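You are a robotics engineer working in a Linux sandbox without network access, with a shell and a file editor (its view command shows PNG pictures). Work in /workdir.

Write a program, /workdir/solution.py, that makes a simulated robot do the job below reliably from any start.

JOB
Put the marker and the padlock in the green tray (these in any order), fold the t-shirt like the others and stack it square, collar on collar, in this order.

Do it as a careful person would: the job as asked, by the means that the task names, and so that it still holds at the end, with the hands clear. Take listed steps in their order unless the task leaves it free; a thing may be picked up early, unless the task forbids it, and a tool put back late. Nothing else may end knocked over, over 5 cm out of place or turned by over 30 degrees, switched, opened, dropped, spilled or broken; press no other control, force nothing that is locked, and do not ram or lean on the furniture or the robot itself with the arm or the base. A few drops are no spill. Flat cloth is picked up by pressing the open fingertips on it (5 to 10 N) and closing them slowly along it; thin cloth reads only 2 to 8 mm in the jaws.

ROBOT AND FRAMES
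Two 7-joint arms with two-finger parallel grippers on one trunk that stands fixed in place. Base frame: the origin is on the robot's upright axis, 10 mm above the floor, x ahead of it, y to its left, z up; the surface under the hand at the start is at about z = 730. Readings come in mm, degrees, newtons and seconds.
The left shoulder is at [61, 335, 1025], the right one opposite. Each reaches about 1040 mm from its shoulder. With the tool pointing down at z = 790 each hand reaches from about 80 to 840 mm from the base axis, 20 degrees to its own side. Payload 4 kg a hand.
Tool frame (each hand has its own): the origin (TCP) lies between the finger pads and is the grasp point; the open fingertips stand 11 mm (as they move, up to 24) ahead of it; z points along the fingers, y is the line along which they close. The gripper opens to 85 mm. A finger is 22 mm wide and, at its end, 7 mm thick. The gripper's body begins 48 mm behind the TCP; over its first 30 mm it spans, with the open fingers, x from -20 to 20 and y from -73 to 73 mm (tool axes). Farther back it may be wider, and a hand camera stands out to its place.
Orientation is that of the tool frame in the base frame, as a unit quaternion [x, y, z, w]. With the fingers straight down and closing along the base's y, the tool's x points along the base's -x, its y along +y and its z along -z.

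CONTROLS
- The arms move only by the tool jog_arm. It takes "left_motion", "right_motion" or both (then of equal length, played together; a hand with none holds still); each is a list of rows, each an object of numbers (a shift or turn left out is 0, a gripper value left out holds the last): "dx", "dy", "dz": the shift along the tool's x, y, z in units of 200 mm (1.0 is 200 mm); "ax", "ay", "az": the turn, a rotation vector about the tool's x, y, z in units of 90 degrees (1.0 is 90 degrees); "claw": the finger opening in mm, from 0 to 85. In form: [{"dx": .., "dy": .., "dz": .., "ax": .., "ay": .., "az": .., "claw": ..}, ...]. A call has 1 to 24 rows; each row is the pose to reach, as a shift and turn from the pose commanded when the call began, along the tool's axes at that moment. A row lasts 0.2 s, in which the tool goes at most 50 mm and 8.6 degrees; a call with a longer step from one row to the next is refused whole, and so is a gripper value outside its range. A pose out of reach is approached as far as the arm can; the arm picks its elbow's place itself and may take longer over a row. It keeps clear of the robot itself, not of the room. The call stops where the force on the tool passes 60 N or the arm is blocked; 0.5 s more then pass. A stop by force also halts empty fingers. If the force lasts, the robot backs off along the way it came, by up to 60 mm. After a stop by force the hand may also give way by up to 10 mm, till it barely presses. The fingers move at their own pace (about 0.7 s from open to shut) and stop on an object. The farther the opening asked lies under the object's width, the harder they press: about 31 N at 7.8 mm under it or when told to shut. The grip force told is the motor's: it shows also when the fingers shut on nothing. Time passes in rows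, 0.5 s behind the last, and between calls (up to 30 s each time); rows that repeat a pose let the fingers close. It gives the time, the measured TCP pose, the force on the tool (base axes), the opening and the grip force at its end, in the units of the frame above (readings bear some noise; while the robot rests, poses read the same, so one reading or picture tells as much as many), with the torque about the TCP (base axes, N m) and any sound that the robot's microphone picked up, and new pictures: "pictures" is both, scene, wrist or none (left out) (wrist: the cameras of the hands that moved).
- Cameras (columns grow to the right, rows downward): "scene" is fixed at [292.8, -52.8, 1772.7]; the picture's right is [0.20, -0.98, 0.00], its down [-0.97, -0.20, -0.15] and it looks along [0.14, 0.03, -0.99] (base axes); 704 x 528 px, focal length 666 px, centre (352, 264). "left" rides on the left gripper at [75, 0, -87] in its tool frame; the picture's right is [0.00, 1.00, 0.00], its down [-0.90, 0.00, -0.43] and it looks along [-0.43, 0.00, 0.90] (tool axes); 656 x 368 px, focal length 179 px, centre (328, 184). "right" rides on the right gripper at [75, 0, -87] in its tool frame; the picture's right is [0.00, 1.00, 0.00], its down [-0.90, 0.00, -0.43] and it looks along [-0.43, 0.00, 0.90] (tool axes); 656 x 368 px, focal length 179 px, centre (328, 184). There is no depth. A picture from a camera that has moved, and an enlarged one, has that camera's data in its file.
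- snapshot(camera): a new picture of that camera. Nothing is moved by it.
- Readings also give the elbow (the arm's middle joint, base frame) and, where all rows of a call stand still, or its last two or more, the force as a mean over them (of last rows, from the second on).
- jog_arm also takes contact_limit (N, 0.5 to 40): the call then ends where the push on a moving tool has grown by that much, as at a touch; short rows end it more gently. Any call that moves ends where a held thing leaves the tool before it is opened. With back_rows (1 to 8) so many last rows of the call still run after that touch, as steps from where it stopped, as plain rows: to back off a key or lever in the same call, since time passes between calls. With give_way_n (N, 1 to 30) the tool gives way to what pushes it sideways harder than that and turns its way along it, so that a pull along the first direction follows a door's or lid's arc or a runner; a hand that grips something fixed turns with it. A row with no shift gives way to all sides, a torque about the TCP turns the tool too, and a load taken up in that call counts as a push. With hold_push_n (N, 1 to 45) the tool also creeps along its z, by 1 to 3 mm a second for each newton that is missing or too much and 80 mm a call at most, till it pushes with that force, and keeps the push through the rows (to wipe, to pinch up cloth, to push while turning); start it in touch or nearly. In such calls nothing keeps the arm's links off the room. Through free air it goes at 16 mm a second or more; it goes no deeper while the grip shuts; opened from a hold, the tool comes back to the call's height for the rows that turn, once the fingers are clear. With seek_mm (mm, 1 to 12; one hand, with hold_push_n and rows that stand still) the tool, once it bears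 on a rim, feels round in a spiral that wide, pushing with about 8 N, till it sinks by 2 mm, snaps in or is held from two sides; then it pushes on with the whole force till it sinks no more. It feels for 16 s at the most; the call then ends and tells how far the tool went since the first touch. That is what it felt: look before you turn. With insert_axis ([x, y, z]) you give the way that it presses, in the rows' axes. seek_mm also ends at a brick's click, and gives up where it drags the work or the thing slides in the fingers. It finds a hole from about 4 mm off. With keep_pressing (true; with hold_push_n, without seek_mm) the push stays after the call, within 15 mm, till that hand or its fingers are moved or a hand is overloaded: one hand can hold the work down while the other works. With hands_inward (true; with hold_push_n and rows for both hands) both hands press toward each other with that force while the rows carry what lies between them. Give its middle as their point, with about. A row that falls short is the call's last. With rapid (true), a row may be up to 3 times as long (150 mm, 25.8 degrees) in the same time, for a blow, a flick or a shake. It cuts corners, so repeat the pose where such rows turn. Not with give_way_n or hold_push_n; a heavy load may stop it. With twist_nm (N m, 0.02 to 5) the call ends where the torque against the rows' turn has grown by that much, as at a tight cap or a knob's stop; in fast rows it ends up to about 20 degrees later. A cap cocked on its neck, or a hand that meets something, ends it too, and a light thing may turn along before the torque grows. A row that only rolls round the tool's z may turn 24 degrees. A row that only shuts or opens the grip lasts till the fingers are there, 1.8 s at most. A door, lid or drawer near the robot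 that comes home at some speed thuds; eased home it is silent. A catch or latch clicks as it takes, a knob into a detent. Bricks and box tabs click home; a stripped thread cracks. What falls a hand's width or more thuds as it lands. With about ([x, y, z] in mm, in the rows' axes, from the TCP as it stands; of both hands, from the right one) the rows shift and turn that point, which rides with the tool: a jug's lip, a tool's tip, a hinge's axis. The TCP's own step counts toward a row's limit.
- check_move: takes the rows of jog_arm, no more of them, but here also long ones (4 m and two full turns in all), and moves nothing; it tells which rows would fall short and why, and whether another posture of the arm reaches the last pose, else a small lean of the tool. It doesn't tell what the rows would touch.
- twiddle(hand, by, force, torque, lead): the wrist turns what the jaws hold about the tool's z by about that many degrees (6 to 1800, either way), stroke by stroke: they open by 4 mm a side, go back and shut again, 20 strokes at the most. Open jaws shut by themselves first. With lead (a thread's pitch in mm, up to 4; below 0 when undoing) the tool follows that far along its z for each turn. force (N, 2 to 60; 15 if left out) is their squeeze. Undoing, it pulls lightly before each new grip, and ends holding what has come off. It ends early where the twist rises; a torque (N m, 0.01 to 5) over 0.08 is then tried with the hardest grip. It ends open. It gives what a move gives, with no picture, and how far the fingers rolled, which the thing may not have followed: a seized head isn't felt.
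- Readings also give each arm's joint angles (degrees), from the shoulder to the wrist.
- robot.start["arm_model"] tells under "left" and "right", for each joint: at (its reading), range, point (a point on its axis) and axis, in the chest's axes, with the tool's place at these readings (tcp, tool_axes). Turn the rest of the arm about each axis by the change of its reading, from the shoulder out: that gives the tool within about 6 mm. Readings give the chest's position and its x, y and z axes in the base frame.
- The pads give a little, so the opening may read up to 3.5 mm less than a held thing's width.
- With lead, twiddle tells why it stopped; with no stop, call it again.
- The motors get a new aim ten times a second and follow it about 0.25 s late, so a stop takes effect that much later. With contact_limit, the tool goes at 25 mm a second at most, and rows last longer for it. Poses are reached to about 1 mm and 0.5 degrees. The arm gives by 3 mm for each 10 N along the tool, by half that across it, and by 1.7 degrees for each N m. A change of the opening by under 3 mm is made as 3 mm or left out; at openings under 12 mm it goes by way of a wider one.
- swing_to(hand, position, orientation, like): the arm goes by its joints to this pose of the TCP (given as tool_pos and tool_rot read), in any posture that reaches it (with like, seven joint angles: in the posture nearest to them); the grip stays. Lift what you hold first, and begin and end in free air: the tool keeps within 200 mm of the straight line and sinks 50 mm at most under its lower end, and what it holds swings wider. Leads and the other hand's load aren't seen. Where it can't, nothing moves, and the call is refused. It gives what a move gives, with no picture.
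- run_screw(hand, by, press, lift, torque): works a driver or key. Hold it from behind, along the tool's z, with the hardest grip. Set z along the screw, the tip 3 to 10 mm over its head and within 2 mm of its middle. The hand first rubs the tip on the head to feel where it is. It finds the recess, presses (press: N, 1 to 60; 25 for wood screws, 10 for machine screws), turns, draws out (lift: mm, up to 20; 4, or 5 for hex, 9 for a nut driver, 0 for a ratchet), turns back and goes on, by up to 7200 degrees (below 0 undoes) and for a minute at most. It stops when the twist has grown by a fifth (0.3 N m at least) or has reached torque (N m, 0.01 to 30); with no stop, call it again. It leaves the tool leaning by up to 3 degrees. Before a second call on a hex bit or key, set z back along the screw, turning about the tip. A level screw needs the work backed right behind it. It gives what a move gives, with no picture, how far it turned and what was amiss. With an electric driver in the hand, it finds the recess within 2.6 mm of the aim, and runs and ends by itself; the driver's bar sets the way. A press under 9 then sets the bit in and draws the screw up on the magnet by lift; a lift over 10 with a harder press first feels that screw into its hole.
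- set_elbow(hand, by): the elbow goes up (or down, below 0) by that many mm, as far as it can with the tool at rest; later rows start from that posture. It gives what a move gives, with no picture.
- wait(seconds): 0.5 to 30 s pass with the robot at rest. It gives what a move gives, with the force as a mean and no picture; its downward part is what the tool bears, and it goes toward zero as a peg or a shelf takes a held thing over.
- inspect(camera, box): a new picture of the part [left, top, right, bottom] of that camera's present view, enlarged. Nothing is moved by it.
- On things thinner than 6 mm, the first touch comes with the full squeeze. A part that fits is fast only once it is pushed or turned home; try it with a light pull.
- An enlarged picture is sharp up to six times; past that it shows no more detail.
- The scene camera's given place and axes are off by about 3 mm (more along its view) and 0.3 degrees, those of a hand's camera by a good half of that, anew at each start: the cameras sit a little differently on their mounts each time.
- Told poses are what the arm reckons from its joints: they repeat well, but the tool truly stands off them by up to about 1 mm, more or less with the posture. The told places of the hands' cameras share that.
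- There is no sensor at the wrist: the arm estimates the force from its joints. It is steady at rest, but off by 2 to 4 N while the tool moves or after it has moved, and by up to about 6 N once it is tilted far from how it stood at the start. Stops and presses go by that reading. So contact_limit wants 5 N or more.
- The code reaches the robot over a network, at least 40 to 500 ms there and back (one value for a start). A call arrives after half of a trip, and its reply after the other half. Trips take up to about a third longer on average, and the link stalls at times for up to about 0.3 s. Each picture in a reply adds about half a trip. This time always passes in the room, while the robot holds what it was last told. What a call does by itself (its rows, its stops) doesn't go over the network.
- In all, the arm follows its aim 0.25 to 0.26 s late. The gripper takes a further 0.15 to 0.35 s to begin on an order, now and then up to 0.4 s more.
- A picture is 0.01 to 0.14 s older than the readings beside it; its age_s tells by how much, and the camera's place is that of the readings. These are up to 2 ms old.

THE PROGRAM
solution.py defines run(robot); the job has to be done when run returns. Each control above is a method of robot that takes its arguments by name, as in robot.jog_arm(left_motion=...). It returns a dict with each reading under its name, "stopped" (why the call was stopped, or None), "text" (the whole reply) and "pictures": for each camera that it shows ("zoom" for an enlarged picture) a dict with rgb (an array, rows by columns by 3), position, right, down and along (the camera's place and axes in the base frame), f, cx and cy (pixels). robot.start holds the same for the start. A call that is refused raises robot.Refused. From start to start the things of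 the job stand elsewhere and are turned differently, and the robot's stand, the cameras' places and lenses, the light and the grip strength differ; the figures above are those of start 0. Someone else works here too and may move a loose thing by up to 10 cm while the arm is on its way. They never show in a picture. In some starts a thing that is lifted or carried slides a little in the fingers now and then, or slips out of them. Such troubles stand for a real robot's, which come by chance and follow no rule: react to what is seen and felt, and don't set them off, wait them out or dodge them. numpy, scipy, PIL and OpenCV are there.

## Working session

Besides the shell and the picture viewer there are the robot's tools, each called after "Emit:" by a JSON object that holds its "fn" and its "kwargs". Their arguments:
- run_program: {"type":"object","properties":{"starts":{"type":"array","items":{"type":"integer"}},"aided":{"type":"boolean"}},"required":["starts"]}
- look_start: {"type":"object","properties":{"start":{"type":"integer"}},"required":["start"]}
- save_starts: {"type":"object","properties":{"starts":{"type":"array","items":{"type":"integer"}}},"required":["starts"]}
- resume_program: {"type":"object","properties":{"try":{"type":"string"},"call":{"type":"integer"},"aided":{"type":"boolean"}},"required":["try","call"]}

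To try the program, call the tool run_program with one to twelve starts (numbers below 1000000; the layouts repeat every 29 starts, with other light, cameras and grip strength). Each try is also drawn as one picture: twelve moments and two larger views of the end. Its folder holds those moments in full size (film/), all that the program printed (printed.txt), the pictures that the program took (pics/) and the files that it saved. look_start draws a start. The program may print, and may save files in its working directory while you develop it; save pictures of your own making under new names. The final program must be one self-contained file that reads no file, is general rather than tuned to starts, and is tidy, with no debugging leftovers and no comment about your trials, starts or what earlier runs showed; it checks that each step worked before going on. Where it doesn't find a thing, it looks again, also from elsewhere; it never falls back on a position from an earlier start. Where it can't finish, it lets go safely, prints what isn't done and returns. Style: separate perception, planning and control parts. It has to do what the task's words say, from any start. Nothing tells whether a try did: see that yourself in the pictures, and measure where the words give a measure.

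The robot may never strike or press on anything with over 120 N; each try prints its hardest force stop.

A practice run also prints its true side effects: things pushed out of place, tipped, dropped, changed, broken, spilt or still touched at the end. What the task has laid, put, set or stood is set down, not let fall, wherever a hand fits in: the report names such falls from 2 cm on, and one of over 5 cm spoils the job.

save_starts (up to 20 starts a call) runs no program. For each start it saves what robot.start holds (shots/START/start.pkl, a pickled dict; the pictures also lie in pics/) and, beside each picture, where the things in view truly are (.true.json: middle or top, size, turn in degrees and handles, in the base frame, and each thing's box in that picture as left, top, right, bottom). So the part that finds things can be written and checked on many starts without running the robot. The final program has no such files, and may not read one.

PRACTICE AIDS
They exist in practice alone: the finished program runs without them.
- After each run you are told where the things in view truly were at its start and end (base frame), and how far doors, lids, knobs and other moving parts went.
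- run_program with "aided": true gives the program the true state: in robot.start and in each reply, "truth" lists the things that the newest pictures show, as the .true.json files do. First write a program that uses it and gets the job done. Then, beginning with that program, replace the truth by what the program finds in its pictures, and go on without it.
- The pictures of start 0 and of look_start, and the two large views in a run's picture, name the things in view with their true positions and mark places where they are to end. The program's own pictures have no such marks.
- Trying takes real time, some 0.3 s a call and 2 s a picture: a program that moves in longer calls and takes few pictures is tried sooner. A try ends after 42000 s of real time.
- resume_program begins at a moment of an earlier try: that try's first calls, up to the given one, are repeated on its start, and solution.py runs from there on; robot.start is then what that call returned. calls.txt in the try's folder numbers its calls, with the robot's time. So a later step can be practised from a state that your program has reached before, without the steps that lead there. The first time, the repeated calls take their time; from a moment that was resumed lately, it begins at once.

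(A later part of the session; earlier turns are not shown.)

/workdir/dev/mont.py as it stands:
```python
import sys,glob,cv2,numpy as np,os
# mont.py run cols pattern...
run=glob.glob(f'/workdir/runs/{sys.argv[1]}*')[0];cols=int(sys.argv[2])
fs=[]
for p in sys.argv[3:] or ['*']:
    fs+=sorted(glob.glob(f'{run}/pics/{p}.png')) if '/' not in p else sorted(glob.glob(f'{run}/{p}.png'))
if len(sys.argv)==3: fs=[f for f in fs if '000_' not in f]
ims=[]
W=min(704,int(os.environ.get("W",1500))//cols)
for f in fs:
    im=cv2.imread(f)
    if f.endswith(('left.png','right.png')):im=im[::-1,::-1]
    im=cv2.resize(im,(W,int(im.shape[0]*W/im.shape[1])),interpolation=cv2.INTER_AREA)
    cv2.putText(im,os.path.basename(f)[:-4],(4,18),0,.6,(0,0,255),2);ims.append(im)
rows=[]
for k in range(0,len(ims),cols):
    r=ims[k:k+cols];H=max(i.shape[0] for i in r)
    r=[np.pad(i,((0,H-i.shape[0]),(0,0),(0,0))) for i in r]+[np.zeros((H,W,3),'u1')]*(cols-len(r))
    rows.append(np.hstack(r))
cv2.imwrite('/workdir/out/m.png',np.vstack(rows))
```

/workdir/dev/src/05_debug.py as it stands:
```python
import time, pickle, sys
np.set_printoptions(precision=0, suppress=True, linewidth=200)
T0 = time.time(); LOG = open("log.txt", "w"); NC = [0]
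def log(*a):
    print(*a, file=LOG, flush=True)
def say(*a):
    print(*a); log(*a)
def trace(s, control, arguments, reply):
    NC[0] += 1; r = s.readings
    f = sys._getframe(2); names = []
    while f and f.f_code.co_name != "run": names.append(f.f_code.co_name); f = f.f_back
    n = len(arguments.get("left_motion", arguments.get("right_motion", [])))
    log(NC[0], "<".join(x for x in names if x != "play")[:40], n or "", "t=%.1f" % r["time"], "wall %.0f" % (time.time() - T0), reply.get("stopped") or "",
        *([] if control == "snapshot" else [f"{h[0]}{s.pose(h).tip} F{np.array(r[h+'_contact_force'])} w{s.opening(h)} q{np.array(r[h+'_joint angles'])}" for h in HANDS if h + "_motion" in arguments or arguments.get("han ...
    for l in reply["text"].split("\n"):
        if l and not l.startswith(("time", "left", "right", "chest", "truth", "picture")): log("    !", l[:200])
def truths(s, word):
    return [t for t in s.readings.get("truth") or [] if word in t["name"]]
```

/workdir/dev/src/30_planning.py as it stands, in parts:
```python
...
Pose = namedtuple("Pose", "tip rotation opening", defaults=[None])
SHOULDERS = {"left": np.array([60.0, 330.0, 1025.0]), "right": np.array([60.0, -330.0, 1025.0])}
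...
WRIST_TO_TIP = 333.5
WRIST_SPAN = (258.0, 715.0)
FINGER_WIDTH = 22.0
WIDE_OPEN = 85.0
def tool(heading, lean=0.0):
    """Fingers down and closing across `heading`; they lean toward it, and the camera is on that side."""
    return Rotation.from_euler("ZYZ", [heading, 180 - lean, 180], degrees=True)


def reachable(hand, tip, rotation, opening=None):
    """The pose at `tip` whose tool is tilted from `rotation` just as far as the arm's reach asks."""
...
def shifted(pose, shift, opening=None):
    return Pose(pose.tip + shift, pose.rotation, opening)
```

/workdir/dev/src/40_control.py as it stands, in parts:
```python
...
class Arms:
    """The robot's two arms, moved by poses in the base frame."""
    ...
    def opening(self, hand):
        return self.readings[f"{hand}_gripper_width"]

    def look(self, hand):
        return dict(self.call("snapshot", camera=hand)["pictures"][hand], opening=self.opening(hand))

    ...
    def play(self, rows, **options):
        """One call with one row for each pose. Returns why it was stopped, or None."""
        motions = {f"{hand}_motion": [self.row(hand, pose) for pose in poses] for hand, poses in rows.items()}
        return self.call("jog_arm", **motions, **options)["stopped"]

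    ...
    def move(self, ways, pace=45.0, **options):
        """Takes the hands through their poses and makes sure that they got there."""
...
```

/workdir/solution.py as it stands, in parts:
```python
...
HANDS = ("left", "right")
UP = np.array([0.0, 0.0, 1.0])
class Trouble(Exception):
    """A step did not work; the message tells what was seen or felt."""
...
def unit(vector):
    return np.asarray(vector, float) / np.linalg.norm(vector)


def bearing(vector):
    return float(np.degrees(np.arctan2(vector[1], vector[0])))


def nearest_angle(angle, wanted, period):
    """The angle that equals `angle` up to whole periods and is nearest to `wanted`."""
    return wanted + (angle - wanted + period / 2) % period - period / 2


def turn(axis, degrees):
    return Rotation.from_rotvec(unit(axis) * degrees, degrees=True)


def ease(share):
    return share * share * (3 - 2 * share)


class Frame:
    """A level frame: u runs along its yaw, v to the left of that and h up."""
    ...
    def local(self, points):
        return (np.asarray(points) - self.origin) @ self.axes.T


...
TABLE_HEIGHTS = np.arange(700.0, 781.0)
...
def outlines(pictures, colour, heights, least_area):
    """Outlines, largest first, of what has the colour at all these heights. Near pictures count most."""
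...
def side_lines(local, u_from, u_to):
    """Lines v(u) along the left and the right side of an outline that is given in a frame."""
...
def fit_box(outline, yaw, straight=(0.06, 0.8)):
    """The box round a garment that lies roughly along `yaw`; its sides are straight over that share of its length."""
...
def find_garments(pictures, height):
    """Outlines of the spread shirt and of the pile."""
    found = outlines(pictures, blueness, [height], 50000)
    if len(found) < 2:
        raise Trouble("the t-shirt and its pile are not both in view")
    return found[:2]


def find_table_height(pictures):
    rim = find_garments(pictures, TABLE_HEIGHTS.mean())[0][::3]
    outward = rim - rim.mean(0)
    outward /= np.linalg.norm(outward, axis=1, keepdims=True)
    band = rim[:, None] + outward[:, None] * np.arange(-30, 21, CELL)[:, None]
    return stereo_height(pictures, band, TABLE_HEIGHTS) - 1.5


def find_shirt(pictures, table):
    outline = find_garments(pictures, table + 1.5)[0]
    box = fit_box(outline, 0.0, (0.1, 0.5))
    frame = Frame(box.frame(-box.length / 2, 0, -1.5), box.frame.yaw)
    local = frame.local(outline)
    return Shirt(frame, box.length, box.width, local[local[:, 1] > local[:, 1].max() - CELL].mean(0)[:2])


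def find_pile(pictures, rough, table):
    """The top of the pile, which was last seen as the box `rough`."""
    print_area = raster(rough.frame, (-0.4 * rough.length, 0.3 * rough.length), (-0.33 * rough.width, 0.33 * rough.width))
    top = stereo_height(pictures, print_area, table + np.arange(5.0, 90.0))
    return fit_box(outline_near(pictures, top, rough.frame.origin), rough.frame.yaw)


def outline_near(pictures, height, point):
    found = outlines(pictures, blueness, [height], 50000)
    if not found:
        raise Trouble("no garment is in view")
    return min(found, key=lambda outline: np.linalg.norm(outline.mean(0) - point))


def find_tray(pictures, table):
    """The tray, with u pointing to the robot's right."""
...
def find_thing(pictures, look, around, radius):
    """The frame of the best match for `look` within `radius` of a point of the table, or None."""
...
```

```bash
cd /workdir/dev/src
cat > 32_planning.py <<'E'
def leaning(hand, tip, heading, least_lean=0.0):
    """The pose at `tip` with both fingertips level, leaning toward `heading` as far as the reach asks."""
    for lean in np.arange(least_lean, 66.0):
        rotation = tool(heading, lean)
        if np.linalg.norm(tip - rotation.apply(UP * WRIST_TO_TIP) - SHOULDERS[hand]) < WRIST_SPAN[1] - 5:
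            return Pose(tip, rotation)
    raise Trouble(f"the {hand} hand cannot reach the cloth")


def above(pose, height, opening=None):
    """The pose raised so that the lowest corner of the fingertips is `height` over its tip."""
    return shifted(pose, UP * (height + abs(pose.rotation.as_matrix()[2, 0]) * FINGER_WIDTH / 2), opening)


def viewpoint(hand, point, height=340.0, heading=0.0):
    """A pose from which the hand's camera sees the table round `point` clear of the fingers."""
    for lean in range(0, 50, 2):
        tip = Frame(point, heading)(-30 - height * np.tan(np.radians(lean)), 0, height)
        pose = reachable(hand, tip, tool(heading, lean), WIDE_OPEN)
        if np.linalg.norm(tip - tool(heading, lean).apply(UP * WRIST_TO_TIP) - SHOULDERS[hand]) < WRIST_SPAN[1] + 40:
            break
    return pose


def both_hands(left, right):
    """Reachable poses for both hands, the left one tilted so that its wrist passes the right arm."""
    right = reachable("right", *right)
    right_arm = Frame(SHOULDERS["right"], bearing(right.tip - right.rotation.apply(UP * WRIST_TO_TIP) - SHOULDERS["right"]))
    gap = right_arm.local(left.tip - left.rotation.apply(UP * WRIST_TO_TIP))[1]
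    tilt = np.degrees(max(ARM_GAP - gap, 0) / WRIST_TO_TIP)
    return reachable("left", left.tip, turn(right_arm.ahead, -tilt) * left.rotation, left.opening), right


def as_ways(pairs):
    return dict(zip(HANDS, map(list, zip(*(both_hands(*pair) for pair in pairs)))))


def grip_pose(place, grip_at, heading, height, opening=None):
    """The left hand over a thing that lies in the frame `place`."""
    return reachable("left", place(grip_at, 0, height), tool(heading), opening)


def side_fold_grips(shirt):
    """The left hem corner and the left cuff."""
    frame = shirt.frame
    corner, cuff = frame(32, shirt.width / 2 - 25), frame(*(shirt.cuff - [8, 37]))
    return {"left": leaning("left", corner, frame.yaw), "right": leaning("right", cuff, frame.yaw + 32)}


def side_fold_ways(shirt, held, width):
    """Arcs that carry the held side over a crease at half the folded `width`."""
    frame, pairs = shirt.frame, []
    for share in np.arange(1, 19) / 18:
        arc = np.array([np.cos(np.pi * share), np.sin(np.pi * share)])
        arc /= np.linalg.norm(arc, 1.5)
        pair = []
        for hand, heading in zip(HANDS, (0, 32 - 45 * share)):
            u, v, _ = frame.local(held[hand].tip)
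            crease = width / 2 + SIDE_CREEP[hand]
            tip = frame(u, crease + (v - crease) * arc[0], 0.95 * (v - crease) * arc[1])
            pair.append(above(leaning(hand, tip, frame.yaw + heading), 3 + 12 * share))
        pairs.append(pair)
    return as_ways(pairs)


def crease_grips(shirt, crease):
    """Both ends of the first crease, which runs along v = crease(u)."""
    frame = shirt.frame
    hem, shoulder = (frame(u, crease(u) - 10) for u in (30, shirt.length - 62))
    heading = (frame.yaw + bearing(shoulder - SHOULDERS["right"])) / 2
    return {"left": leaning("left", hem, frame.yaw), "right": leaning("right", shoulder, heading)}


def strip_site(shirt, tray, width):
    """Where the strip is to lie, beside the tray and between the arms: a frame in its left hem corner."""
    frame = Frame(shirt.frame(-5, width / 2), min(shirt.frame.yaw, -4))
    corners = tray.frame(np.array([-1, -1, 1, 1]) * tray.length / 2, np.array([-1, 1, -1, 1]) * tray.width / 2)
    between_arms = SHOULDERS["right"][1] + 110 + width - frame.origin[1]
    return Frame(frame(0, min(frame.local(corners)[:, 1].min() - 15, between_arms)), frame.yaw)


def hoist_ways(shirt, held, site, width):
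    """Lifts the crease and draws the shirt to the left till only its right side lies on the table."""
    start, span = held["left"].tip, held["right"].tip - held["left"].tip
    top = site(shirt.frame.local(start)[0], TRAIL, width + 5)
    swing, pairs = site.yaw - bearing(span), []
    for share in np.arange(1, 15) / 14:
        tip = start + (top - start) * [share ** 1.5, share ** 1.5, 1 - (1 - share) ** 1.5]
        twist = turn(UP, swing * share ** 1.5)
        pairs.append((Pose(tip, twist * held["left"].rotation), Pose(tip + twist.apply(span), twist * held["right"].rotation)))
    return as_ways(pairs)


def turn_over_ways(flap, held, grips, spans, width):
    """Lays the hanging shirt back over its right side, whose edge runs along the u axis of `flap`.

    `spans` tells for each hand how much cloth there is from the held crease to that edge.
    """
    pairs = []
    for share in np.linspace(0, 1, 13):
        pair = []
        for hand, tilt in zip(HANDS, (0, 35)):
            fold = spans[hand] - width
            landing = fold - width + EDGE_BITE - TURN_CREEP[hand]
            height = np.interp(share, *LAY_PROFILE) * (width - 14) + 14
            rotation = turn(flap.ahead, tilt * share) * grips[hand]
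            pair.append(above(Pose(flap(flap.local(held[hand].tip)[0], fold + (landing - fold) * share), rotation), height))
        pairs.append(pair)
    return as_ways(pairs)


def waist_grips(strip, waist):
    """Two places across the strip, `waist` from its middle, where a tucked side lies under the front."""
    frame, out = strip.frame, strip.width / 2 - WAIST_INSET
    return {"left": leaning("left", frame(waist, out), frame.yaw - 90, LEFT_LEAN),
            "right": leaning("right", frame(waist, -out), frame.yaw - 90)}


def laying_track(pile, drop):
    """(u, h) over the pile for hands from which cloth hangs by `drop`: it lands at the far end and is drawn taut."""
    share = np.linspace(0, 1, 21)
    to_go = (drop + DRAW) * (1 - (share + ease(share)) / 2)
    return np.c_[pile.length / 2 + COLLAR_LEAD - drop + to_go, np.interp(to_go, [0, 45, drop + DRAW], [14, 32, drop + 14])]


def slide_needed(pile):
    """How far the pile has to come to the left for the left hand to reach over its far end."""
    u, h = laying_track(pile, pile.length)[0]
    for slide in np.arange(0.0, 300.0, 5.0):
        if np.linalg.norm(pile.frame(u, pile.width / 2 - WAIST_INSET + slide, h) - SHOULDERS["left"]) < FULL_REACH:
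            return slide
    raise Trouble("the pile is out of the left arm's reach")


def push_poses(pile, side, distance):
    """Where two fingertips start and end to push the pile by its left (1) or right (-1) side."""
    edge = pile.width / 2 + FINGER_WIDTH / 2 + 2
    poses = [reachable("right", pile.frame(8, side * out) * [1, 1, 0] + UP * pile.foot, tool(pile.frame.yaw - 90), 64)
             for out in (edge + 30, edge - distance)]
    return poses


def stacking_ways(held, pile, drop):
    """The ways that lift the strip by its waist, carry it over the pile and lay it down."""
    start = (held["left"].tip + held["right"].tip) / 2
    swing = pile.frame.yaw + 90 - bearing(held["left"].tip - held["right"].tip)

    def pair(middle, share, tilt):
        twist = turn(UP, swing * share)
        return [Pose(middle + twist.apply(held[hand].tip - start),
                     turn(pile.frame.left, -tilt * part) * twist * held[hand].rotation) for hand, part in zip(HANDS, (0, 1))]

    track = [pile.frame(u, 0, h) for u, h in laying_track(pile, drop)]
    top = np.array([*start[:2], track[0][2] + 25])
    lift = [pair(start + (top - start) * ease(share), 0, 0) for share in np.arange(1, 17) / 16]
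    carry = [pair(top + (track[0] - top) * ease(share), ease(share), 15 * share) for share in np.arange(1, 19) / 18]
    lay = [pair(point, 1, 15 + 20 * index / len(track)) for index, point in enumerate(track)]
    return as_ways(lift), as_ways(carry), as_ways(lay[1:])


def release_ways(held, outward, opening, sweep):
    """The fingers open, brush the bit that they held flat toward `outward`, and rise."""
    steps = [(0, 0), (0, 0), (0.05, 0), (0.2, 0), (0.45, 1), (0.75, 4), (1, 15), (1, 50), (1, 90)]
    return as_ways([[shifted(held[hand], outward * share * sweep + UP * rise, opening) for hand in HANDS]
                    for share, rise in steps])


ARM_GAP = 135.0
SIDE_CREEP = {"left": 4.0, "right": 18.0}
TURN_CREEP = {"left": 35.0, "right": 50.0}
LAY_PROFILE = ([0, 0.85, 1], [1, 0.08, 0])
TRAIL = 60.0
EDGE_BITE = 30.0
WAIST_INSET = 45.0
LEFT_LEAN = 22.0
DRAW = 35.0
COLLAR_LEAD = 6.0
FULL_REACH = 1040.0


E
cat > 42_control.py <<'E'
    def touch_down(self, hand, depth):
        """Lowers the hand slowly by `depth` at most. Returns whether it met something."""
        rows = [shifted(self.pose(hand), -UP * step) for step in np.linspace(0, depth, int(depth / 2) + 1)[1:]]
        return bool(self.play({hand: rows}, contact_limit=7))

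    def set_opening(self, hand, opening, rise=0.0):
        self.play({hand: [shifted(self.pose(hand), UP * rise)] * (rise > 0) + [shifted(self.pose(hand), UP * rise, opening)] * 3})

    def pinch(self, grips, anchor, opening, push):
        """Presses the open fingertips on cloth and shuts them, while the finger toward `anchor` stays put."""
        self.move({hand: [above(pose, height, opening) for height in (80, 9)] for hand, pose in grips.items()})
        rows = {}
        for hand in grips:
            pose = self.pose(hand)
            closing = pose.rotation.apply([0, 1, 0])
            closing *= np.sign(closing @ anchor)
            rows[hand] = [shifted(pose, closing * (opening - max(gap, 4)) / 2, gap)
                          for gap in [opening, opening, *np.arange(opening, 0, -8), 0, 0, 0]]
        stopped = self.play(rows, hold_push_n=push)
        if stopped:
            raise Trouble(f"a pinch was stopped ({stopped})")


E
python - <<'E'
s=open('40_control.py').read().rstrip()+'\n\n'+open('42_control.py').read();open('40_control.py','w').write(s)
s=open('30_planning.py').read()+open('32_planning.py').read();open('30_planning.py','w').write(s)
E
rm 42_control.py 32_planning.py
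python - <<'E'
p='/workdir/dev/src/30_planning.py';s=open(p).read()
a=s.index('def push_poses');b=s.index('def stacking_ways')
s=s[:a]+'''def push_poses(pile, table, side, distance):
    """Where two fingertips start and end that push the pile by the foot of its left (1) or right (-1) side."""
    edge, poses = pile.width / 2 + FINGER_WIDTH / 2 + 2, []
    for out in (edge + 30, edge - distance):
        tip = pile.frame(8, side * out, table + 5 - pile.frame.origin[2])
        pose = reachable("right", tip, tool(pile.frame.yaw - 90))
        poses.append(above(pose, 32 * abs(pose.rotation.as_matrix()[2, 1]), 64))
    return poses


'''+s[b:]
open(p,'w').write(s)
E
cat > 50_job.py <<'E'
# ---------------------------------------------------------------------------------------
# The job
# ---------------------------------------------------------------------------------------

# `grip_at` is the place along the thing where it is `width` wide; `berth` is its (u, v) in the tray.
Thing = namedtuple("Thing", "name look width grip_at berth")
THINGS = (Thing("padlock", padlock_look, 40.0, -16.0, (36.0, 14.0)),
          Thing("marker", marker_look, 18.0, 0.0, (-12.0, -23.0)))
TRIES = 4


class Job:
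    def __init__(self, arms):
        self.arms = arms
        self.table = self.shirt = self.pile = self.tray = self.crease = self.strip = None

    def view(self, **poses):
        """Takes the hands to these poses and returns their cameras' pictures."""
        self.arms.move({hand: [pose] for hand, pose in poses.items()})
        return [self.arms.look(hand) for hand in poses]

    def view_length(self, frame, v):
        """Pictures of a garment whose hem is in the origin of `frame`, taken over the line `v`."""
        left, right = both_hands(viewpoint("left", frame(170, v)), viewpoint("right", frame(540, v - 60)))
        return self.view(left=left, right=right)

    def survey(self):
        """Finds the table's height, the shirt, the pile and the tray."""
        stations = [{hand: viewpoint(hand, np.array([x, y, TABLE_HEIGHTS.mean()])) for hand, y in zip(HANDS, (120, -400))}
                    for x in (400, 660, 920)]
        for hand in reversed(HANDS):
            self.arms.swing(hand, stations[0][hand])
        pictures = [picture for poses in stations for picture in self.view(**poses)]
        self.table = find_table_height(pictures)
        self.shirt = find_shirt(pictures, self.table)
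        self.tray = find_tray(pictures, self.table)
        self.pile = fit_box(find_garments(pictures, self.table + 30)[1], self.shirt.frame.yaw)
        self.measure_pile()
        say("table", self.table, "shirt", self.shirt.frame.origin, "%.1f %.0f %.0f" % (self.shirt.frame.yaw, *self.shirt[1:3]), self.shirt.cuff)  #DBG

    def view_pile(self):
        frame = self.pile.frame
        return [self.view(right=viewpoint("right", frame(0, v), 310, frame.yaw))[0] for v in (110, -50)]

    def measure_pile(self):
        self.pile = find_pile(self.view_pile(), self.pile, self.table)
        say("pile", self.pile.frame.origin, "%.1f %.0f %.0f" % (self.pile.frame.yaw, *self.pile[1:3]))  #DBG

    # The marker and the padlock

    def search(self, thing):
        """Looks over the tray and the table round it, from further places if need be."""
        centre = self.tray.frame.origin
        for offset, height in (((-90, 30), 340), ((-130, 150), 220), ((-130, -80), 220), ((0, 0), 160), ((130, 50), 260)):
            pictures = self.view(left=viewpoint("left", centre + [*offset, 0], height))
            if height > 300:
                self.tray = find_tray(pictures, self.table)
            place = find_thing(pictures, thing.look, centre, 380)
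            if place:
                return place
        raise Trouble(f"the {thing.name} is nowhere to be seen")

    def in_tray(self, place):
        return np.all(np.abs(self.tray.frame.local(place.origin)[:2]) < [self.tray.length / 2 - 5, self.tray.width / 2 - 5])

    def pick_up(self, thing, place):
        """Closes in on the thing, following it if it is moved, and lifts it. Returns its yaw in the hand."""
        arms = self.arms
        for _ in range(TRIES):
            heading = nearest_angle(place.yaw, bearing(place.origin - SHOULDERS["left"]) / 2, 180)
            pictures = self.view(left=grip_pose(place, thing.grip_at, heading, 85, WIDE_OPEN))
            expected, place = place, find_thing(pictures, thing.look, place.origin, 130)
            if not place:
                raise Trouble(f"the {thing.name} is no longer where it was")
            log(thing.name, place.origin, place.yaw, place.score)  #DBG
            if np.linalg.norm(place.origin - expected.origin) < 12:
                break
        heading = nearest_angle(place.yaw, heading, 180)
        arms.move({"left": [grip_pose(place, thing.grip_at, heading, height, thing.width + 24) for height in (55, 22)]})
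        if not arms.touch_down("left", 36) or arms.pose("left").tip[2] > self.table + 7:
            raise Trouble(f"the fingers did not come down beside the {thing.name}")
        arms.set_opening("left", 0, rise=3 + thing.width / 10)
        arms.move({"left": [shifted(arms.pose("left"), UP * 50)]}, pace=25)
        self.check_grip(thing)
        return place.yaw - heading

    def check_grip(self, thing):
        if abs(self.arms.opening("left") + 1 - thing.width) > 5:
            raise Trouble(f"the jaws read {self.arms.opening('left')} mm, which is not the {thing.name}")

    def set_down(self, thing, yaw_in_hand):
        """Carries the held thing low over the table and lowers it till it rests in the tray."""
        arms = self.arms

        def over_berth(height):
            frame = self.tray.frame
            return grip_pose(Frame(frame(*thing.berth), frame.yaw + yaw_in_hand), thing.grip_at, frame.yaw, height)

        arms.move({"left": [over_berth(50)]})
        self.arms.look("left")  #DBG
        self.check_grip(thing)
        arms.move({"left": [over_berth(34)]})
        if not arms.touch_down("left", 40) or arms.pose("left").tip[2] > self.table + 16:
            raise Trouble(f"the {thing.name} did not come down to the tray's floor")
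        arms.set_opening("left", thing.width + 12, rise=2)
        arms.move({"left": [shifted(arms.pose("left"), UP * 70)]})

    def put_things_in_tray(self):
        for thing in THINGS:
            for tries_left in range(TRIES, -1, -1):
                place = self.search(thing)
                if self.in_tray(place):
                    break
                if not tries_left:
                    raise Trouble(f"the {thing.name} is not in the tray")
                try:
                    self.set_down(thing, self.pick_up(thing, place))
                except Trouble as trouble:
                    say(f"Trying again: {trouble}.")
                    self.arms.move({"left": [shifted(self.arms.pose("left"), UP * 60)]})

    # The t-shirt

    def take_cloth(self, grips, anchor, opening, push, least):
        self.arms.pinch(grips, anchor, opening, push)
        say("pinch", [self.arms.opening(h) for h in HANDS], [self.arms.pose(h).tip[2].round() - self.table for h in HANDS])  #DBG

    def fold_left_side(self):
        arms = self.arms
        self.shirt = shirt = find_shirt(self.view_length(self.shirt.frame, 120), self.table)
        say("shirt", self.shirt.frame.origin, "%.1f %.0f %.0f" % (self.shirt.frame.yaw, *self.shirt[1:3]), self.shirt.cuff)  #DBG
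        self.width = self.pile.width + 6
        self.take_cloth(side_fold_grips(shirt), -shirt.frame.left, 40, 7, 2)
        arms.move(side_fold_ways(shirt, arms.poses(), self.width))
        arms.move(release_ways(arms.poses(), -shirt.frame.left, 45, 40))
        outline = outline_near(self.view_length(shirt.frame, 120), self.table + 4, shirt.frame(shirt.length / 2, 0))
        self.crease, edge = side_lines(shirt.frame.local(outline), 20, shirt.length - 60)
        say("want %.0f crease %.0f %.0f" % (self.width / 2, self.crease(30), self.crease(640)))  #DBG
        report(self, shirt.frame)  #DBG

    def turn_over(self):
        arms, shirt = self.arms, self.shirt
        site = strip_site(shirt, self.tray, self.width)
        self.take_cloth(crease_grips(shirt, self.crease), -shirt.frame.left, 40, 7, 5)
        held = arms.poses()
        spans = {hand: self.crease(shirt.frame.local(held[hand].tip)[0]) + shirt.width / 2 for hand in HANDS}
        grips = {hand: turn(UP, site.yaw - shirt.frame.yaw) * held[hand].rotation for hand in HANDS}
        arms.move(hoist_ways(shirt, held, site, self.width))
        outline = outlines([arms.look("left")], blueness, [self.table + 2], 10000)[0]
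        edge = side_lines(site.local(outline), 30, 220)[1]
        say("flap edge %.0f %.0f" % (edge(30), edge(220)))  #DBG
        report(self, site); arms.look("right")  #DBG
        arms.move(turn_over_ways(Frame(site(0, edge(125)), site.yaw), arms.poses(), grips, spans, self.width))
        arms.look("left"); arms.look("right"); report(self, site)  #DBG
        arms.move(release_ways(arms.poses(), -site.left, 25, 40))
        middle = site(shirt.length / 2, -self.width / 2)
        self.strip = fit_box(outline_near(self.view_length(site, -100), self.table + 5, middle), site.yaw)
        l, r = side_lines(site.local(outline_near([arms.look(h) for h in HANDS], self.table + 5, middle)), 20, 640)  #DBG
        say("strip %.0f x %.0f" % self.strip[1:], "hem %.0f %.0f shoulder %.0f %.0f" % (l(30), r(30), l(640), r(640)))  #DBG
        report(self, self.strip.frame)  #DBG

    def slide_pile(self, distance):
        """Slides the pile to its left (or right, below 0) with the fingertips of the right hand."""
        start, end = push_poses(self.pile, self.table, -np.sign(distance), abs(distance))
        self.arms.move({"right": [shifted(start, UP * 130, start.opening), start]})
        self.arms.move({"right": [end]}, pace=12)
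        back = 20 * unit(start.tip - end.tip)
        self.arms.move({"right": [shifted(end, back), shifted(end, back + UP * 130)]})
        self.pile = self.pile._replace(frame=Frame(self.pile.frame(0, distance), self.pile.frame.yaw))

    def stack(self):
        arms = self.arms
        slide = slide_needed(self.pile)
        say("slide", slide)  #DBG
        if slide:
            self.slide_pile(slide)
        self.measure_pile()
        strip, pile = self.strip, self.pile
        front = strip.length / 2 + 14
        self.take_cloth(waist_grips(strip, strip.length / 2 - front), strip.frame.ahead, WAIST_OPENING, WAIST_PUSH, 5)
        for ways in stacking_ways(arms.poses(), pile, front - WAIST_OPENING / 2):
            arms.move(ways, pace=48, pictures="both")
            report(self, pile.frame)  #DBG
        arms.move(release_ways(arms.poses(), -pile.frame.ahead, 28, 40))
        arms.move({"left": [viewpoint("left", np.array([430, 0, self.table]), 260)]})
        stacked = fit_box(outline_near(self.view_pile(), pile.frame.origin[2] + 8, pile.frame.origin), pile.frame.yaw)
        say("stacked", pile.frame.local(stacked.frame.origin), "%.1f %.0f %.0f" % (stacked.frame.yaw - pile.frame.yaw, *stacked[1:]))  #DBG
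        report(self, pile.frame)  #DBG
        if slide:
            self.slide_pile(-slide)
            self.view_pile()
        pickle.dump([(b.frame.origin, b.frame.yaw, b.length, b.width) for b in (strip, pile, self.pile)], open("boxes.pkl", "wb"))  #DBG


WAIST_OPENING = 60
WAIST_PUSH = 15


def run(robot):
    job = Job(Arms(robot))
    try:
        job.survey()
        job.put_things_in_tray()
        if CLOTH:  #DBG
            job.fold_left_side()
            job.turn_over()
            job.stack()
    except Trouble as trouble:
        say(f"Not done: {trouble}.")
E
cat >> 05_debug.py <<'E'
def report(job, frame):
    for t in job.arms.readings.get("truth") or []:
        if t["name"] == "blue t-shirt": log("   TRUE", *frame.local(t["own_corners"]), "neck", frame.local(t["neck"]), "top", t["top_z"] - frame.origin[2], {k: v for k, v in t.items() if k not in ("name", "centre", "corners", "own_corners", "neck", "top_z", "box")})
CLOTH = True


E
cd /workdir; (cat dev/src/*.py; echo "CLOTH=False") > solution.py; python -c "import solution"
```

```text
(no output)
```

Emit:
{"fn": "run_program", "kwargs": {"starts": [0,2,3,7,9,14,20,21]}}

```text
start 0: the program ran to its end; ended at 88 s after 47 calls; force stops 0; side effects: none; picture: runs/012_start0/film.png
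truly, at the start (base frame, mm): marker middle [413.0, 58.0, 740.0], turned -25.0 degrees; finds top [553.0, 100.0, 734.0], turned -91.0 degrees; padlock middle [413.0, 250.0, 738.0], turned -57.0 degrees; blue t-shirt middle [683.0, -291.0, 733.0], its own corners (two of the hem, then the upper outer ends) [[313.0, -536.0, 732.0], [319.0, -39.0, 732.0], [870.0, 68.0, 732.0], [861.0, -656.0, 732.0]], the middle of its top edge [997.0, -295.0, 732.0], 100% lying open; green tray middle [553.0, 100.0, 745.0], turned -91.0 degrees
truly, at the end (base frame, mm): marker middle [530.0, 111.0, 744.0], turned -90.0 degrees; finds top [553.0, 100.0, 734.0], turned -91.0 degrees; padlock middle [567.0, 66.0, 742.0], turned -180.0 degrees; blue t-shirt middle [683.0, -291.0, 733.0], its own corners (two of the hem, then the upper outer ends) [[313.0, -536.0, 732.0], [319.0, -39.0, 732.0], [870.0, 68.0, 732.0], [861.0, -656.0, 732.0]], the middle of its top edge [997.0, -295.0, 732.0], 100% lying open; folded blue t-shirt middle [471.0, -736.0, 760.0], turned -89.0 degrees; folded blue t-shirt middle [488.0, -730.0, 740.0], turned -91.0 degrees; green tray middle [553.0, 100.0, 745.0], turned -91.0 degrees
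pile [ 472. -734.  766.] 0.3 352 275
table 728.5 shirt [ 317. -289.  728.] -0.2 703 497 [533. 374.]

start 2: the program ran to its end; ended at 116 s after 65 calls; force stops 0; side effects: none; picture: runs/012_start2/film.png
truly, at the start (base frame, mm): marker middle [364.0, -14.0, 743.0], turned 15.0 degrees; finds top [543.0, 91.0, 738.0], turned -84.0 degrees; padlock middle [404.0, 234.0, 742.0], turned 116.0 degrees; blue t-shirt middle [717.0, -283.0, 736.0], its own corners (two of the hem, then the upper outer ends) [[377.0, -568.0, 736.0], [326.0, -73.0, 736.0], [861.0, 96.0, 735.0], [935.0, -625.0, 735.0]], the middle of its top edge [1028.0, -251.0, 735.0], 100% lying open; green tray middle [543.0, 91.0, 749.0], turned -84.0 degrees
truly, at the end (base frame, mm): marker middle [519.0, 98.0, 747.0], turned -84.0 degrees; finds top [543.0, 91.0, 738.0], turned -84.0 degrees; padlock middle [560.0, 60.0, 746.0], turned 5.0 degrees; blue t-shirt middle [717.0, -283.0, 736.0], its own corners (two of the hem, then the upper outer ends) [[377.0, -568.0, 736.0], [326.0, -73.0, 736.0], [861.0, 96.0, 735.0], [935.0, -625.0, 735.0]], the middle of its top edge [1028.0, -251.0, 735.0], 100% lying open; folded blue t-shirt middle [565.0, -737.0, 763.0], turned -84.0 degrees; folded blue t-shirt middle [582.0, -731.0, 743.0], turned -86.0 degrees; green tray middle [543.0, 91.0, 749.0], turned -84.0 degrees
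pile [ 566. -737.  770.] 5.5 352 276
table 731.5 shirt [ 353. -324.  732.] 6.0 703 500 [530. 378.]
Trying again: the jaws read 0.0 mm, which is not the padlock.
Trying again: a move was stopped (stopped in row 3 (left hand): the held thing left the tool; the commanded pose is now the measured one).

start 3: the program ran to its end; ended at 88 s after 47 calls; force stops 0; side effects: none; picture: runs/012_start3/film.png
truly, at the start (base frame, mm): marker middle [382.0, 4.0, 751.0], turned 7.0 degrees; finds top [581.0, 47.0, 745.0], turned -97.0 degrees; padlock middle [512.0, 231.0, 749.0], turned 52.0 degrees; blue t-shirt middle [668.0, -356.0, 743.0], its own corners (two of the hem, then the upper outer ends) [[273.0, -559.0, 743.0], [333.0, -65.0, 743.0], [892.0, -19.0, 743.0], [805.0, -738.0, 742.0]], the middle of its top edge [978.0, -394.0, 743.0], 100% lying open; green tray middle [581.0, 47.0, 756.0], turned -97.0 degrees
truly, at the end (base frame, mm): marker middle [559.0, 62.0, 755.0], turned -97.0 degrees; finds top [581.0, 47.0, 745.0], turned -97.0 degrees; padlock middle [590.0, 12.0, 753.0], turned -7.0 degrees; blue t-shirt middle [668.0, -356.0, 743.0], its own corners (two of the hem, then the upper outer ends) [[273.0, -559.0, 743.0], [333.0, -65.0, 743.0], [892.0, -19.0, 743.0], [805.0, -738.0, 742.0]], the middle of its top edge [978.0, -394.0, 743.0], 100% lying open; folded blue t-shirt middle [415.0, -763.0, 771.0], turned -96.0 degrees; folded blue t-shirt middle [433.0, -760.0, 750.0], turned -98.0 degrees; green tray middle [581.0, 47.0, 756.0], turned -97.0 degrees
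pile [ 416. -762.  778.] -6.7 352 276
table 737.5 shirt [ 302. -312.  738.] -7.0 704 501 [531. 379.]

start 7: the program ran to its end; ended at 97 s after 47 calls; force stops 0; side effects: none; picture: runs/012_start7/film.png
truly, at the start (base frame, mm): marker middle [364.0, 250.0, 750.0], turned 7.0 degrees; finds top [531.0, 302.0, 745.0], turned -86.0 degrees; padlock middle [400.0, 337.0, 749.0], turned 138.0 degrees; blue t-shirt middle [691.0, -78.0, 743.0], its own corners (two of the hem, then the upper outer ends) [[341.0, -350.0, 743.0], [308.0, 146.0, 743.0], [849.0, 295.0, 742.0], [897.0, -427.0, 742.0]], the middle of its top edge [1004.0, -57.0, 742.0], 100% lying open; green tray middle [531.0, 302.0, 756.0], turned -86.0 degrees
truly, at the end (base frame, mm): marker middle [507.0, 311.0, 754.0], turned -86.0 degrees; finds top [531.0, 302.0, 745.0], turned -86.0 degrees; padlock middle [547.0, 273.0, 753.0], turned 4.0 degrees; blue t-shirt middle [691.0, -78.0, 743.0], its own corners (two of the hem, then the upper outer ends) [[341.0, -350.0, 743.0], [308.0, 146.0, 743.0], [849.0, 295.0, 742.0], [897.0, -427.0, 742.0]], the middle of its top edge [1004.0, -57.0, 742.0], 100% lying open; folded blue t-shirt middle [517.0, -520.0, 770.0], turned -87.0 degrees; folded blue t-shirt middle [534.0, -516.0, 750.0], turned -89.0 degrees; green tray middle [531.0, 302.0, 756.0], turned -86.0 degrees
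pile [ 514. -520.  772.] 2.5 354 277
table 739.5 shirt [ 324. -102.  740.] 3.6 702 497 [527. 379.]

start 9: the program ran to its end; ended at 120 s after 62 calls; force stops 0; side effects: none; picture: runs/012_start9/film.png
truly, at the start (base frame, mm): marker middle [336.0, 145.0, 747.0], turned -19.0 degrees; finds top [475.0, 200.0, 741.0], turned -91.0 degrees; padlock middle [356.0, 383.0, 745.0], turned 61.0 degrees; blue t-shirt middle [602.0, -193.0, 740.0], its own corners (two of the hem, then the upper outer ends) [[229.0, -434.0, 739.0], [240.0, 64.0, 739.0], [792.0, 165.0, 739.0], [776.0, -559.0, 739.0]], the middle of its top edge [915.0, -200.0, 739.0], 100% lying open; green tray middle [475.0, 200.0, 752.0], turned -91.0 degrees
truly, at the end (base frame, mm): marker middle [451.0, 210.0, 751.0], turned -91.0 degrees; finds top [475.0, 200.0, 741.0], turned -91.0 degrees; padlock middle [488.0, 163.0, 749.0], turned -1.0 degrees; blue t-shirt middle [602.0, -193.0, 740.0], its own corners (two of the hem, then the upper outer ends) [[229.0, -434.0, 739.0], [240.0, 64.0, 739.0], [792.0, 165.0, 739.0], [776.0, -559.0, 739.0]], the middle of its top edge [915.0, -200.0, 739.0], 100% lying open; folded blue t-shirt middle [396.0, -637.0, 767.0], turned -88.0 degrees; folded blue t-shirt middle [411.0, -630.0, 747.0], turned -91.0 degrees; green tray middle [475.0, 200.0, 752.0], turned -91.0 degrees
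pile [ 392. -638.  766.] 0.7 354 278
table 733.5 shirt [ 230. -186.  734.] -1.2 705 499 [534. 379.]
Trying again: the jaws read 0.0 mm, which is not the padlock.

start 14: the program ran to its end; ended at 86 s after 47 calls; force stops 0; side effects: none; picture: runs/012_start14/film.png
truly, at the start (base frame, mm): marker middle [323.0, 224.0, 756.0], turned 7.0 degrees; finds top [474.0, 264.0, 751.0], turned -90.0 degrees; padlock middle [301.0, 327.0, 755.0], turned -73.0 degrees; blue t-shirt middle [606.0, -127.0, 749.0], its own corners (two of the hem, then the upper outer ends) [[237.0, -373.0, 749.0], [240.0, 125.0, 749.0], [791.0, 234.0, 748.0], [785.0, -490.0, 748.0]], the middle of its top edge [919.0, -129.0, 749.0], 100% lying open; green tray middle [474.0, 264.0, 762.0], turned -90.0 degrees
truly, at the end (base frame, mm): marker middle [449.0, 271.0, 760.0], turned -90.0 degrees; finds top [474.0, 264.0, 751.0], turned -90.0 degrees; padlock middle [486.0, 226.0, 759.0], turned -180.0 degrees; blue t-shirt middle [606.0, -127.0, 749.0], its own corners (two of the hem, then the upper outer ends) [[237.0, -373.0, 749.0], [240.0, 125.0, 749.0], [791.0, 234.0, 748.0], [785.0, -490.0, 748.0]], the middle of its top edge [919.0, -129.0, 749.0], 100% lying open; folded blue t-shirt middle [401.0, -559.0, 776.0], turned -89.0 degrees; folded blue t-shirt middle [418.0, -554.0, 756.0], turned -92.0 degrees; green tray middle [474.0, 264.0, 762.0], turned -90.0 degrees
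pile [ 400. -560.  778.] -0.0 352 276
table 745.5 shirt [ 238. -128.  746.] 0.0 702 496 [531. 376.]

start 20: the program ran to its end; ended at 92 s after 47 calls; force stops 0; side effects: none; picture: runs/012_start20/film.png
truly, at the start (base frame, mm): marker middle [336.0, 228.0, 740.0], turned -22.0 degrees; finds top [488.0, 278.0, 735.0], turned -92.0 degrees; padlock middle [347.0, 387.0, 739.0], turned -110.0 degrees; blue t-shirt middle [607.0, -117.0, 733.0], its own corners (two of the hem, then the upper outer ends) [[230.0, -351.0, 732.0], [250.0, 146.0, 732.0], [804.0, 237.0, 732.0], [774.0, -487.0, 732.0]], the middle of its top edge [920.0, -130.0, 732.0], 100% lying open; green tray middle [488.0, 278.0, 746.0], turned -92.0 degrees
truly, at the end (base frame, mm): marker middle [464.0, 291.0, 744.0], turned -93.0 degrees; finds top [488.0, 278.0, 735.0], turned -92.0 degrees; padlock middle [500.0, 244.0, 743.0], turned 178.0 degrees; blue t-shirt middle [607.0, -117.0, 733.0], its own corners (two of the hem, then the upper outer ends) [[230.0, -351.0, 732.0], [250.0, 146.0, 732.0], [804.0, 237.0, 732.0], [774.0, -487.0, 732.0]], the middle of its top edge [920.0, -130.0, 732.0], 100% lying open; folded blue t-shirt middle [386.0, -549.0, 760.0], turned -91.0 degrees; folded blue t-shirt middle [404.0, -544.0, 740.0], turned -93.0 degrees; green tray middle [488.0, 278.0, 746.0], turned -92.0 degrees
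pile [ 387. -547.  764.] -1.6 353 277
table 730.5 shirt [ 241. -101.  730.] -2.4 701 497 [529. 379.]

start 21: the program ran to its end; ended at 102 s after 47 calls; force stops 0; side effects: none; picture: runs/012_start21/film.png
truly, at the start (base frame, mm): marker middle [278.0, 177.0, 741.0], turned 10.0 degrees; finds top [469.0, 234.0, 736.0], turned -91.0 degrees; padlock middle [280.0, 377.0, 740.0], turned 170.0 degrees; blue t-shirt middle [595.0, -159.0, 734.0], its own corners (two of the hem, then the upper outer ends) [[221.0, -399.0, 733.0], [233.0, 99.0, 733.0], [785.0, 199.0, 733.0], [768.0, -525.0, 733.0]], the middle of its top edge [908.0, -166.0, 733.0], 100% lying open; green tray middle [469.0, 234.0, 747.0], turned -91.0 degrees
truly, at the end (base frame, mm): marker middle [446.0, 248.0, 745.0], turned -90.0 degrees; finds top [469.0, 234.0, 736.0], turned -91.0 degrees; padlock middle [483.0, 205.0, 744.0], turned -1.0 degrees; blue t-shirt middle [595.0, -159.0, 734.0], its own corners (two of the hem, then the upper outer ends) [[221.0, -399.0, 733.0], [233.0, 99.0, 733.0], [785.0, 199.0, 733.0], [768.0, -525.0, 733.0]], the middle of its top edge [908.0, -166.0, 733.0], 100% lying open; folded blue t-shirt middle [383.0, -588.0, 761.0], turned -90.0 degrees; folded blue t-shirt middle [400.0, -583.0, 741.0], turned -93.0 degrees; green tray middle [469.0, 234.0, 747.0], turned -91.0 degrees
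pile [ 379. -587.  766.] -0.6 351 276
table 732.5 shirt [ 226. -150.  732.] -1.4 702 497 [534. 378.]
```

```bash
cd /workdir; sed -n '/search/,$p' runs/012_start2/log.txt | grep -v "taken\|look" | cut -c1-210 | head -48; echo; sed -n '/search/,$p' runs/012_start9/log.txt | grep -v "taken\|look" | cut -c1-170| head -16; ls runs/012_start2/pics | grep png | tr '\n' ' '; W=1500 python dev/mont.py 012_start2 3 '01[7-9]*' '02*'
```

```text
16 move<view<search<put_things_in_tray 8 t=30.6 wall 24  l[ 424.  121. 1072.] F[-1. -2.  2.] w85.1 q[ 44.  15.  20.  81.  -5.  85. -25.]
18 move<view<pick_up<put_things_in_tray 7 t=33.2 wall 27  l[421. 239. 817.] F[-2. -0.  3.] w85.1 q[ 32.  27.  24. 118. -18.  39. -24.]
padlock [406. 235. 732.] 212.0 0.7091052532196045
20 move<pick_up<put_things_in_tray 2 t=35.2 wall 29  l[419. 243. 753.] F[-1. -1.  1.] w64.3 q[ 27.  35.  19. 121. -25.  27. -21.]
21 touch_down<pick_up<put_things_in_tray 18 t=38.9 wall 31 stopped in row 16 (left hand): the force on the tool changed by as much as was asked; the commanded pose now lies on the row's line, as far along as th
    ! stopped in row 16 (left hand): the force on the tool changed by as much as was asked; the commanded pose now lies on the row's line, as far along as the tool got
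22 set_opening<pick_up<put_things_in_tray 4 t=42.0 wall 34  l[418. 242. 734.] F[-1. -1.  2.] w0.0 q[ 26.  38.  17. 122. -26.  24. -20.]
23 move<pick_up<put_things_in_tray 3 t=43.1 wall 34  l[418. 242. 785.] F[-0. -2.  2.] w0.0 q[ 30.  31.  22. 120. -22.  32. -24.]
Trying again: the jaws read 0.0 mm, which is not the padlock.
24 move<put_things_in_tray 2 t=44.2 wall 35  l[419. 242. 845.] F[-1. -1.  2.] w0.0 q[ 34.  24.  27. 117. -16.  43. -29.]
25 move<view<search<put_things_in_tray 6 t=46.0 wall 37  l[ 422.  120. 1071.] F[-1. -0.  1.] w85.1 q[ 44.  15.  20.  81.  -5.  85. -25.]
27 move<view<pick_up<put_things_in_tray 7 t=48.8 wall 40  l[499. 268. 816.] F[-1. -0.  1.] w85.1 q[ 23.  34.  23. 104. -18.  45. -11.]
padlock [482. 265. 732.] 204.0 0.6899056434631348
29 move<pick_up<put_things_in_tray 2 t=50.2 wall 41  l[498. 272. 754.] F[-2. -1.  1.] w64.3 q[ 22.  41.  22. 108. -23.  36. -10.]
30 touch_down<pick_up<put_things_in_tray 18 t=54.0 wall 44 stopped in row 16 (left hand): the force on the tool changed by as much as was asked; the commanded pose now lies on the row's line, as far along as th
    ! stopped in row 16 (left hand): the force on the tool changed by as much as was asked; the commanded pose now lies on the row's line, as far along as the tool got
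31 set_opening<pick_up<put_things_in_tray 4 t=56.5 wall 46  l[497. 271. 735.] F[-1. -2.  1.] w40.0 q[ 21.  43.  20. 108. -24.  33.  -9.]
32 move<pick_up<put_things_in_tray 3 t=57.9 wall 48 stopped in row 3 (left hand): the held thing left the tool; the commanded pose is now the measured one l[498. 272. 785.] F[-2.  0.  0.] w20.8 q[ 23.  37.  23.
    ! stopped in row 3 (left hand): the held thing left the tool; the commanded pose is now the measured one
Trying again: a move was stopped (stopped in row 3 (left hand): the held thing left the tool; the commanded pose is now the measured one).
33 move<put_things_in_tray 2 t=59.0 wall 48  l[498. 271. 846.] F[-2. -1.  1.] w0.0 q[ 25.  31.  26. 103. -17.  49. -15.]
34 move<view<search<put_things_in_tray 7 t=61.7 wall 50  l[ 423.  120. 1070.] F[-1. -2.  1.] w85.1 q[ 44.  15.  19.  81.  -5.  86. -25.]
36 move<view<pick_up<put_things_in_tray 7 t=65.1 wall 53  l[487. 272. 817.] F[-1. -1.  2.] w85.1 q[ 27.  33.  29. 107. -23.  45. -38.]
padlock [478. 264. 732.] 232.0 0.7676776051521301
38 move<pick_up<put_things_in_tray 2 t=67.8 wall 56  l[487. 278. 754.] F[-2. -1.  0.] w64.3 q[ 24.  40.  25. 110. -27.  36. -34.]
39 touch_down<pick_up<put_things_in_tray 18 t=71.4 wall 58 stopped in row 16 (left hand): the force on the tool changed by as much as was asked; the commanded pose now lies on the row's line, as far along as th
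    ! stopped in row 16 (left hand): the force on the tool changed by as much as was asked; the commanded pose now lies on the row's line, as far along as the tool got
40 set_opening<pick_up<put_things_in_tray 4 t=73.2 wall 60  l[487. 277. 735.] F[-0. -1.  1.] w40.0 q[ 22.  42.  23. 110. -28.  33. -33.]
41 move<pick_up<put_things_in_tray 3 t=74.4 wall 62  l[487. 278. 785.] F[ 0. -2. -1.] w40.0 q[ 25.  37.  27. 109. -24.  40. -36.]
42 move<set_down<put_things_in_tray 18 t=78.7 wall 67  l[562.  40. 781.] F[-0.  0.  0.] w40.0 q[ 25.  51. -10.  74.   9.  56.  48.]
44 move<set_down<put_things_in_tray 1 t=79.5 wall 68  l[563.  41. 766.] F[-2. -0.  1.] w40.0 q[26. 52. -8. 75.  8. 54. 49.]
45 touch_down<set_down<put_things_in_tray 20 t=83.5 wall 72 stopped in row 17 (left hand): the force on the tool changed by as much as was asked; the commanded pose now lies on the row's line, as far along as t
    ! stopped in row 17 (left hand): the force on the tool changed by as much as was asked; the commanded pose now lies on the row's line, as far along as the tool got
46 set_opening<set_down<put_things_in_tray 4 t=85.3 wall 74  l[563.  40. 741.] F[-1. -1.  1.] w52.5 q[26. 54. -8. 76.  9. 51. 49.]
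47 move<set_down<put_things_in_tray 2 t=86.3 wall 75  l[563.  42. 811.] F[-1. -1.  1.] w52.5 q[25. 48. -9. 74.  8. 59. 49.]
48 move<view<search<put_things_in_tray 11 t=89.0 wall 76  l[ 423.  120. 1071.] F[-1. -0.  0.] w85.1 q[ 36.  14.   8.  81.  -2.  85. -28.]
50 move<view<search<put_things_in_tray 1 t=90.5 wall 78  l[ 422.  120. 1071.] F[-2. -2.  1.] w85.1 q[ 36.  15.   8.  80.  -2.  85. -28.]
52 move<view<pick_up<put_things_in_tray 7 t=93.3 wall 81  l[367. -17. 816.] F[-2. -1.  2.] w85.1 q[ 54.  35.   8. 100.  -6.  46. -60.]
marker [363. -16. 732.] 16.0 0.7406342625617981
54 move<pick_up<put_things_in_tray 2 t=95.3 wall 83  l[363. -16. 754.] F[-1. -1.  2.] w42.2 q[ 52.  41.   6. 104.  -7.  36. -58.]
55 touch_down<pick_up<put_things_in_tray 18 t=98.7 wall 86 stopped in row 14 (left hand): the force on the tool changed by as much as was asked; the commanded pose now lies on the row's line, as far along as th
    ! stopped in row 14 (left hand): the force on the tool changed by as much as was asked; the commanded pose now lies on the row's line, as far along as the tool got
56 set_opening<pick_up<put_things_in_tray 4 t=100.9 wall 87  l[363. -16. 737.] F[-1. -1.  0.] w18.9 q[ 52.  43.   6. 104.  -8.  33. -58.]
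57 move<pick_up<put_things_in_tray 3 t=102.0 wall 89  l[362. -16. 787.] F[-2. -1. -0.] w18.9 q[ 53.  37.   7. 102.  -7.  40. -58.]
58 move<set_down<put_things_in_tray 13 t=105.2 wall 92  l[520. 100. 782.] F[-1. -2.  1.] w18.9 q[ 14.  45. -21.  90.  20.  48.  41.]
60 move<set_down<put_things_in_tray 1 t=106.1 wall 93  l[519.  99. 766.] F[-0. -0.  2.] w18.9 q[ 14.  47. -21.  91.  21.  46.  41.]
61 touch_down<set_down<put_things_in_tray 20 t=109.8 wall 97 stopped in row 16 (left hand): the force on the tool changed by as much as was asked; the commanded pose now lies on the row's line, as far along as 
    ! stopped in row 16 (left hand): the force on the tool changed by as much as was asked; the commanded pose now lies on the row's line, as far along as the tool got

16 move<view<search<put_things_in_tray 10 t=35.0 wall 27  l[ 353.  231. 1074.] F[-0.  1.  1.] w85.2 q[ 38.  -1.  19.  98.   0.  83. -19.]
18 move<view<pick_up<put_things_in_tray 7 t=38.5 wall 31  l[366. 376. 818.] F[-2.  0.  1.] w85.2 q[  7.  21.  20. 128. -12.  33.  49.]
padlock [355. 383. 734.] 156.0 0.7000495195388794
20 move<pick_up<put_things_in_tray 2 t=40.6 wall 33  l[370. 376. 756.] F[-0.  1.  0.] w64.4 q[  1.  31.  13. 132. -20.  20.  53.]
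21 touch_down<pick_up<put_things_in_tray 18 t=44.4 wall 35 stopped in row 15 (left hand): the force on the tool changed by as much as was asked; the commanded pose now li
    ! stopped in row 15 (left hand): the force on the tool changed by as much as was asked; the commanded pose now lies on the row's line, as far along as the tool got
22 set_opening<pick_up<put_things_in_tray 4 t=46.9 wall 37  l[370. 376. 738.] F[-1. -0. -0.] w0.0 q[ -2.  34.  10. 132. -21.  16.  54.]
23 move<pick_up<put_things_in_tray 3 t=48.3 wall 38  l[370. 376. 789.] F[-0.  0. -0.] w0.0 q[  4.  25.  16. 130. -16.  26.  50.]
Trying again: the jaws read 0.0 mm, which is not the padlock.
24 move<put_things_in_tray 2 t=49.5 wall 39  l[370. 376. 849.] F[-1.  0. -1.] w0.0 q[  8.  16.  21. 126. -10.  38.  44.]
25 move<view<search<put_things_in_tray 6 t=51.6 wall 40  l[ 356.  230. 1073.] F[-1.  0. -0.] w85.2 q[ 34.  -0.  15.  97.   0.  83. -18.]
27 move<view<pick_up<put_things_in_tray 8 t=55.4 wall 44  l[272. 403. 818.] F[-0. -0.  1.] w85.2 q[ -7.  12.  14. 143.  -8.  26.  68.]
padlock [260. 408. 734.] 152.0 0.6747428178787231
29 move<view<pick_up<put_things_in_tray 2 t=57.5 wall 46  l[274. 400. 818.] F[-0. -0.  1.] w85.2 q[ -4.  12.  17. 143.  -9.  26.  57.]
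padlock [259. 407. 734.] 152.0 0.6629846096038818
31 move<pick_up<put_things_in_tray 2 t=60.0 wall 48  l[273. 400. 756.] F[-2.  1.  1.] w64.4 q[-11.  28.  10. 142. -16.  16.  63.]
000_left.png 000_right.png 000_scene.png 006_left.png 007_right.png 009_left.png 010_right.png 012_left.png 013_right.png 016_right.png 018_right.png 021_left.png 023_left.png 032_left.png 034_left.png 044_left.png 046_left.png 055_left.png 062_left.png 065_left.png 067_left.png 075_left.png 082_left.png 
```

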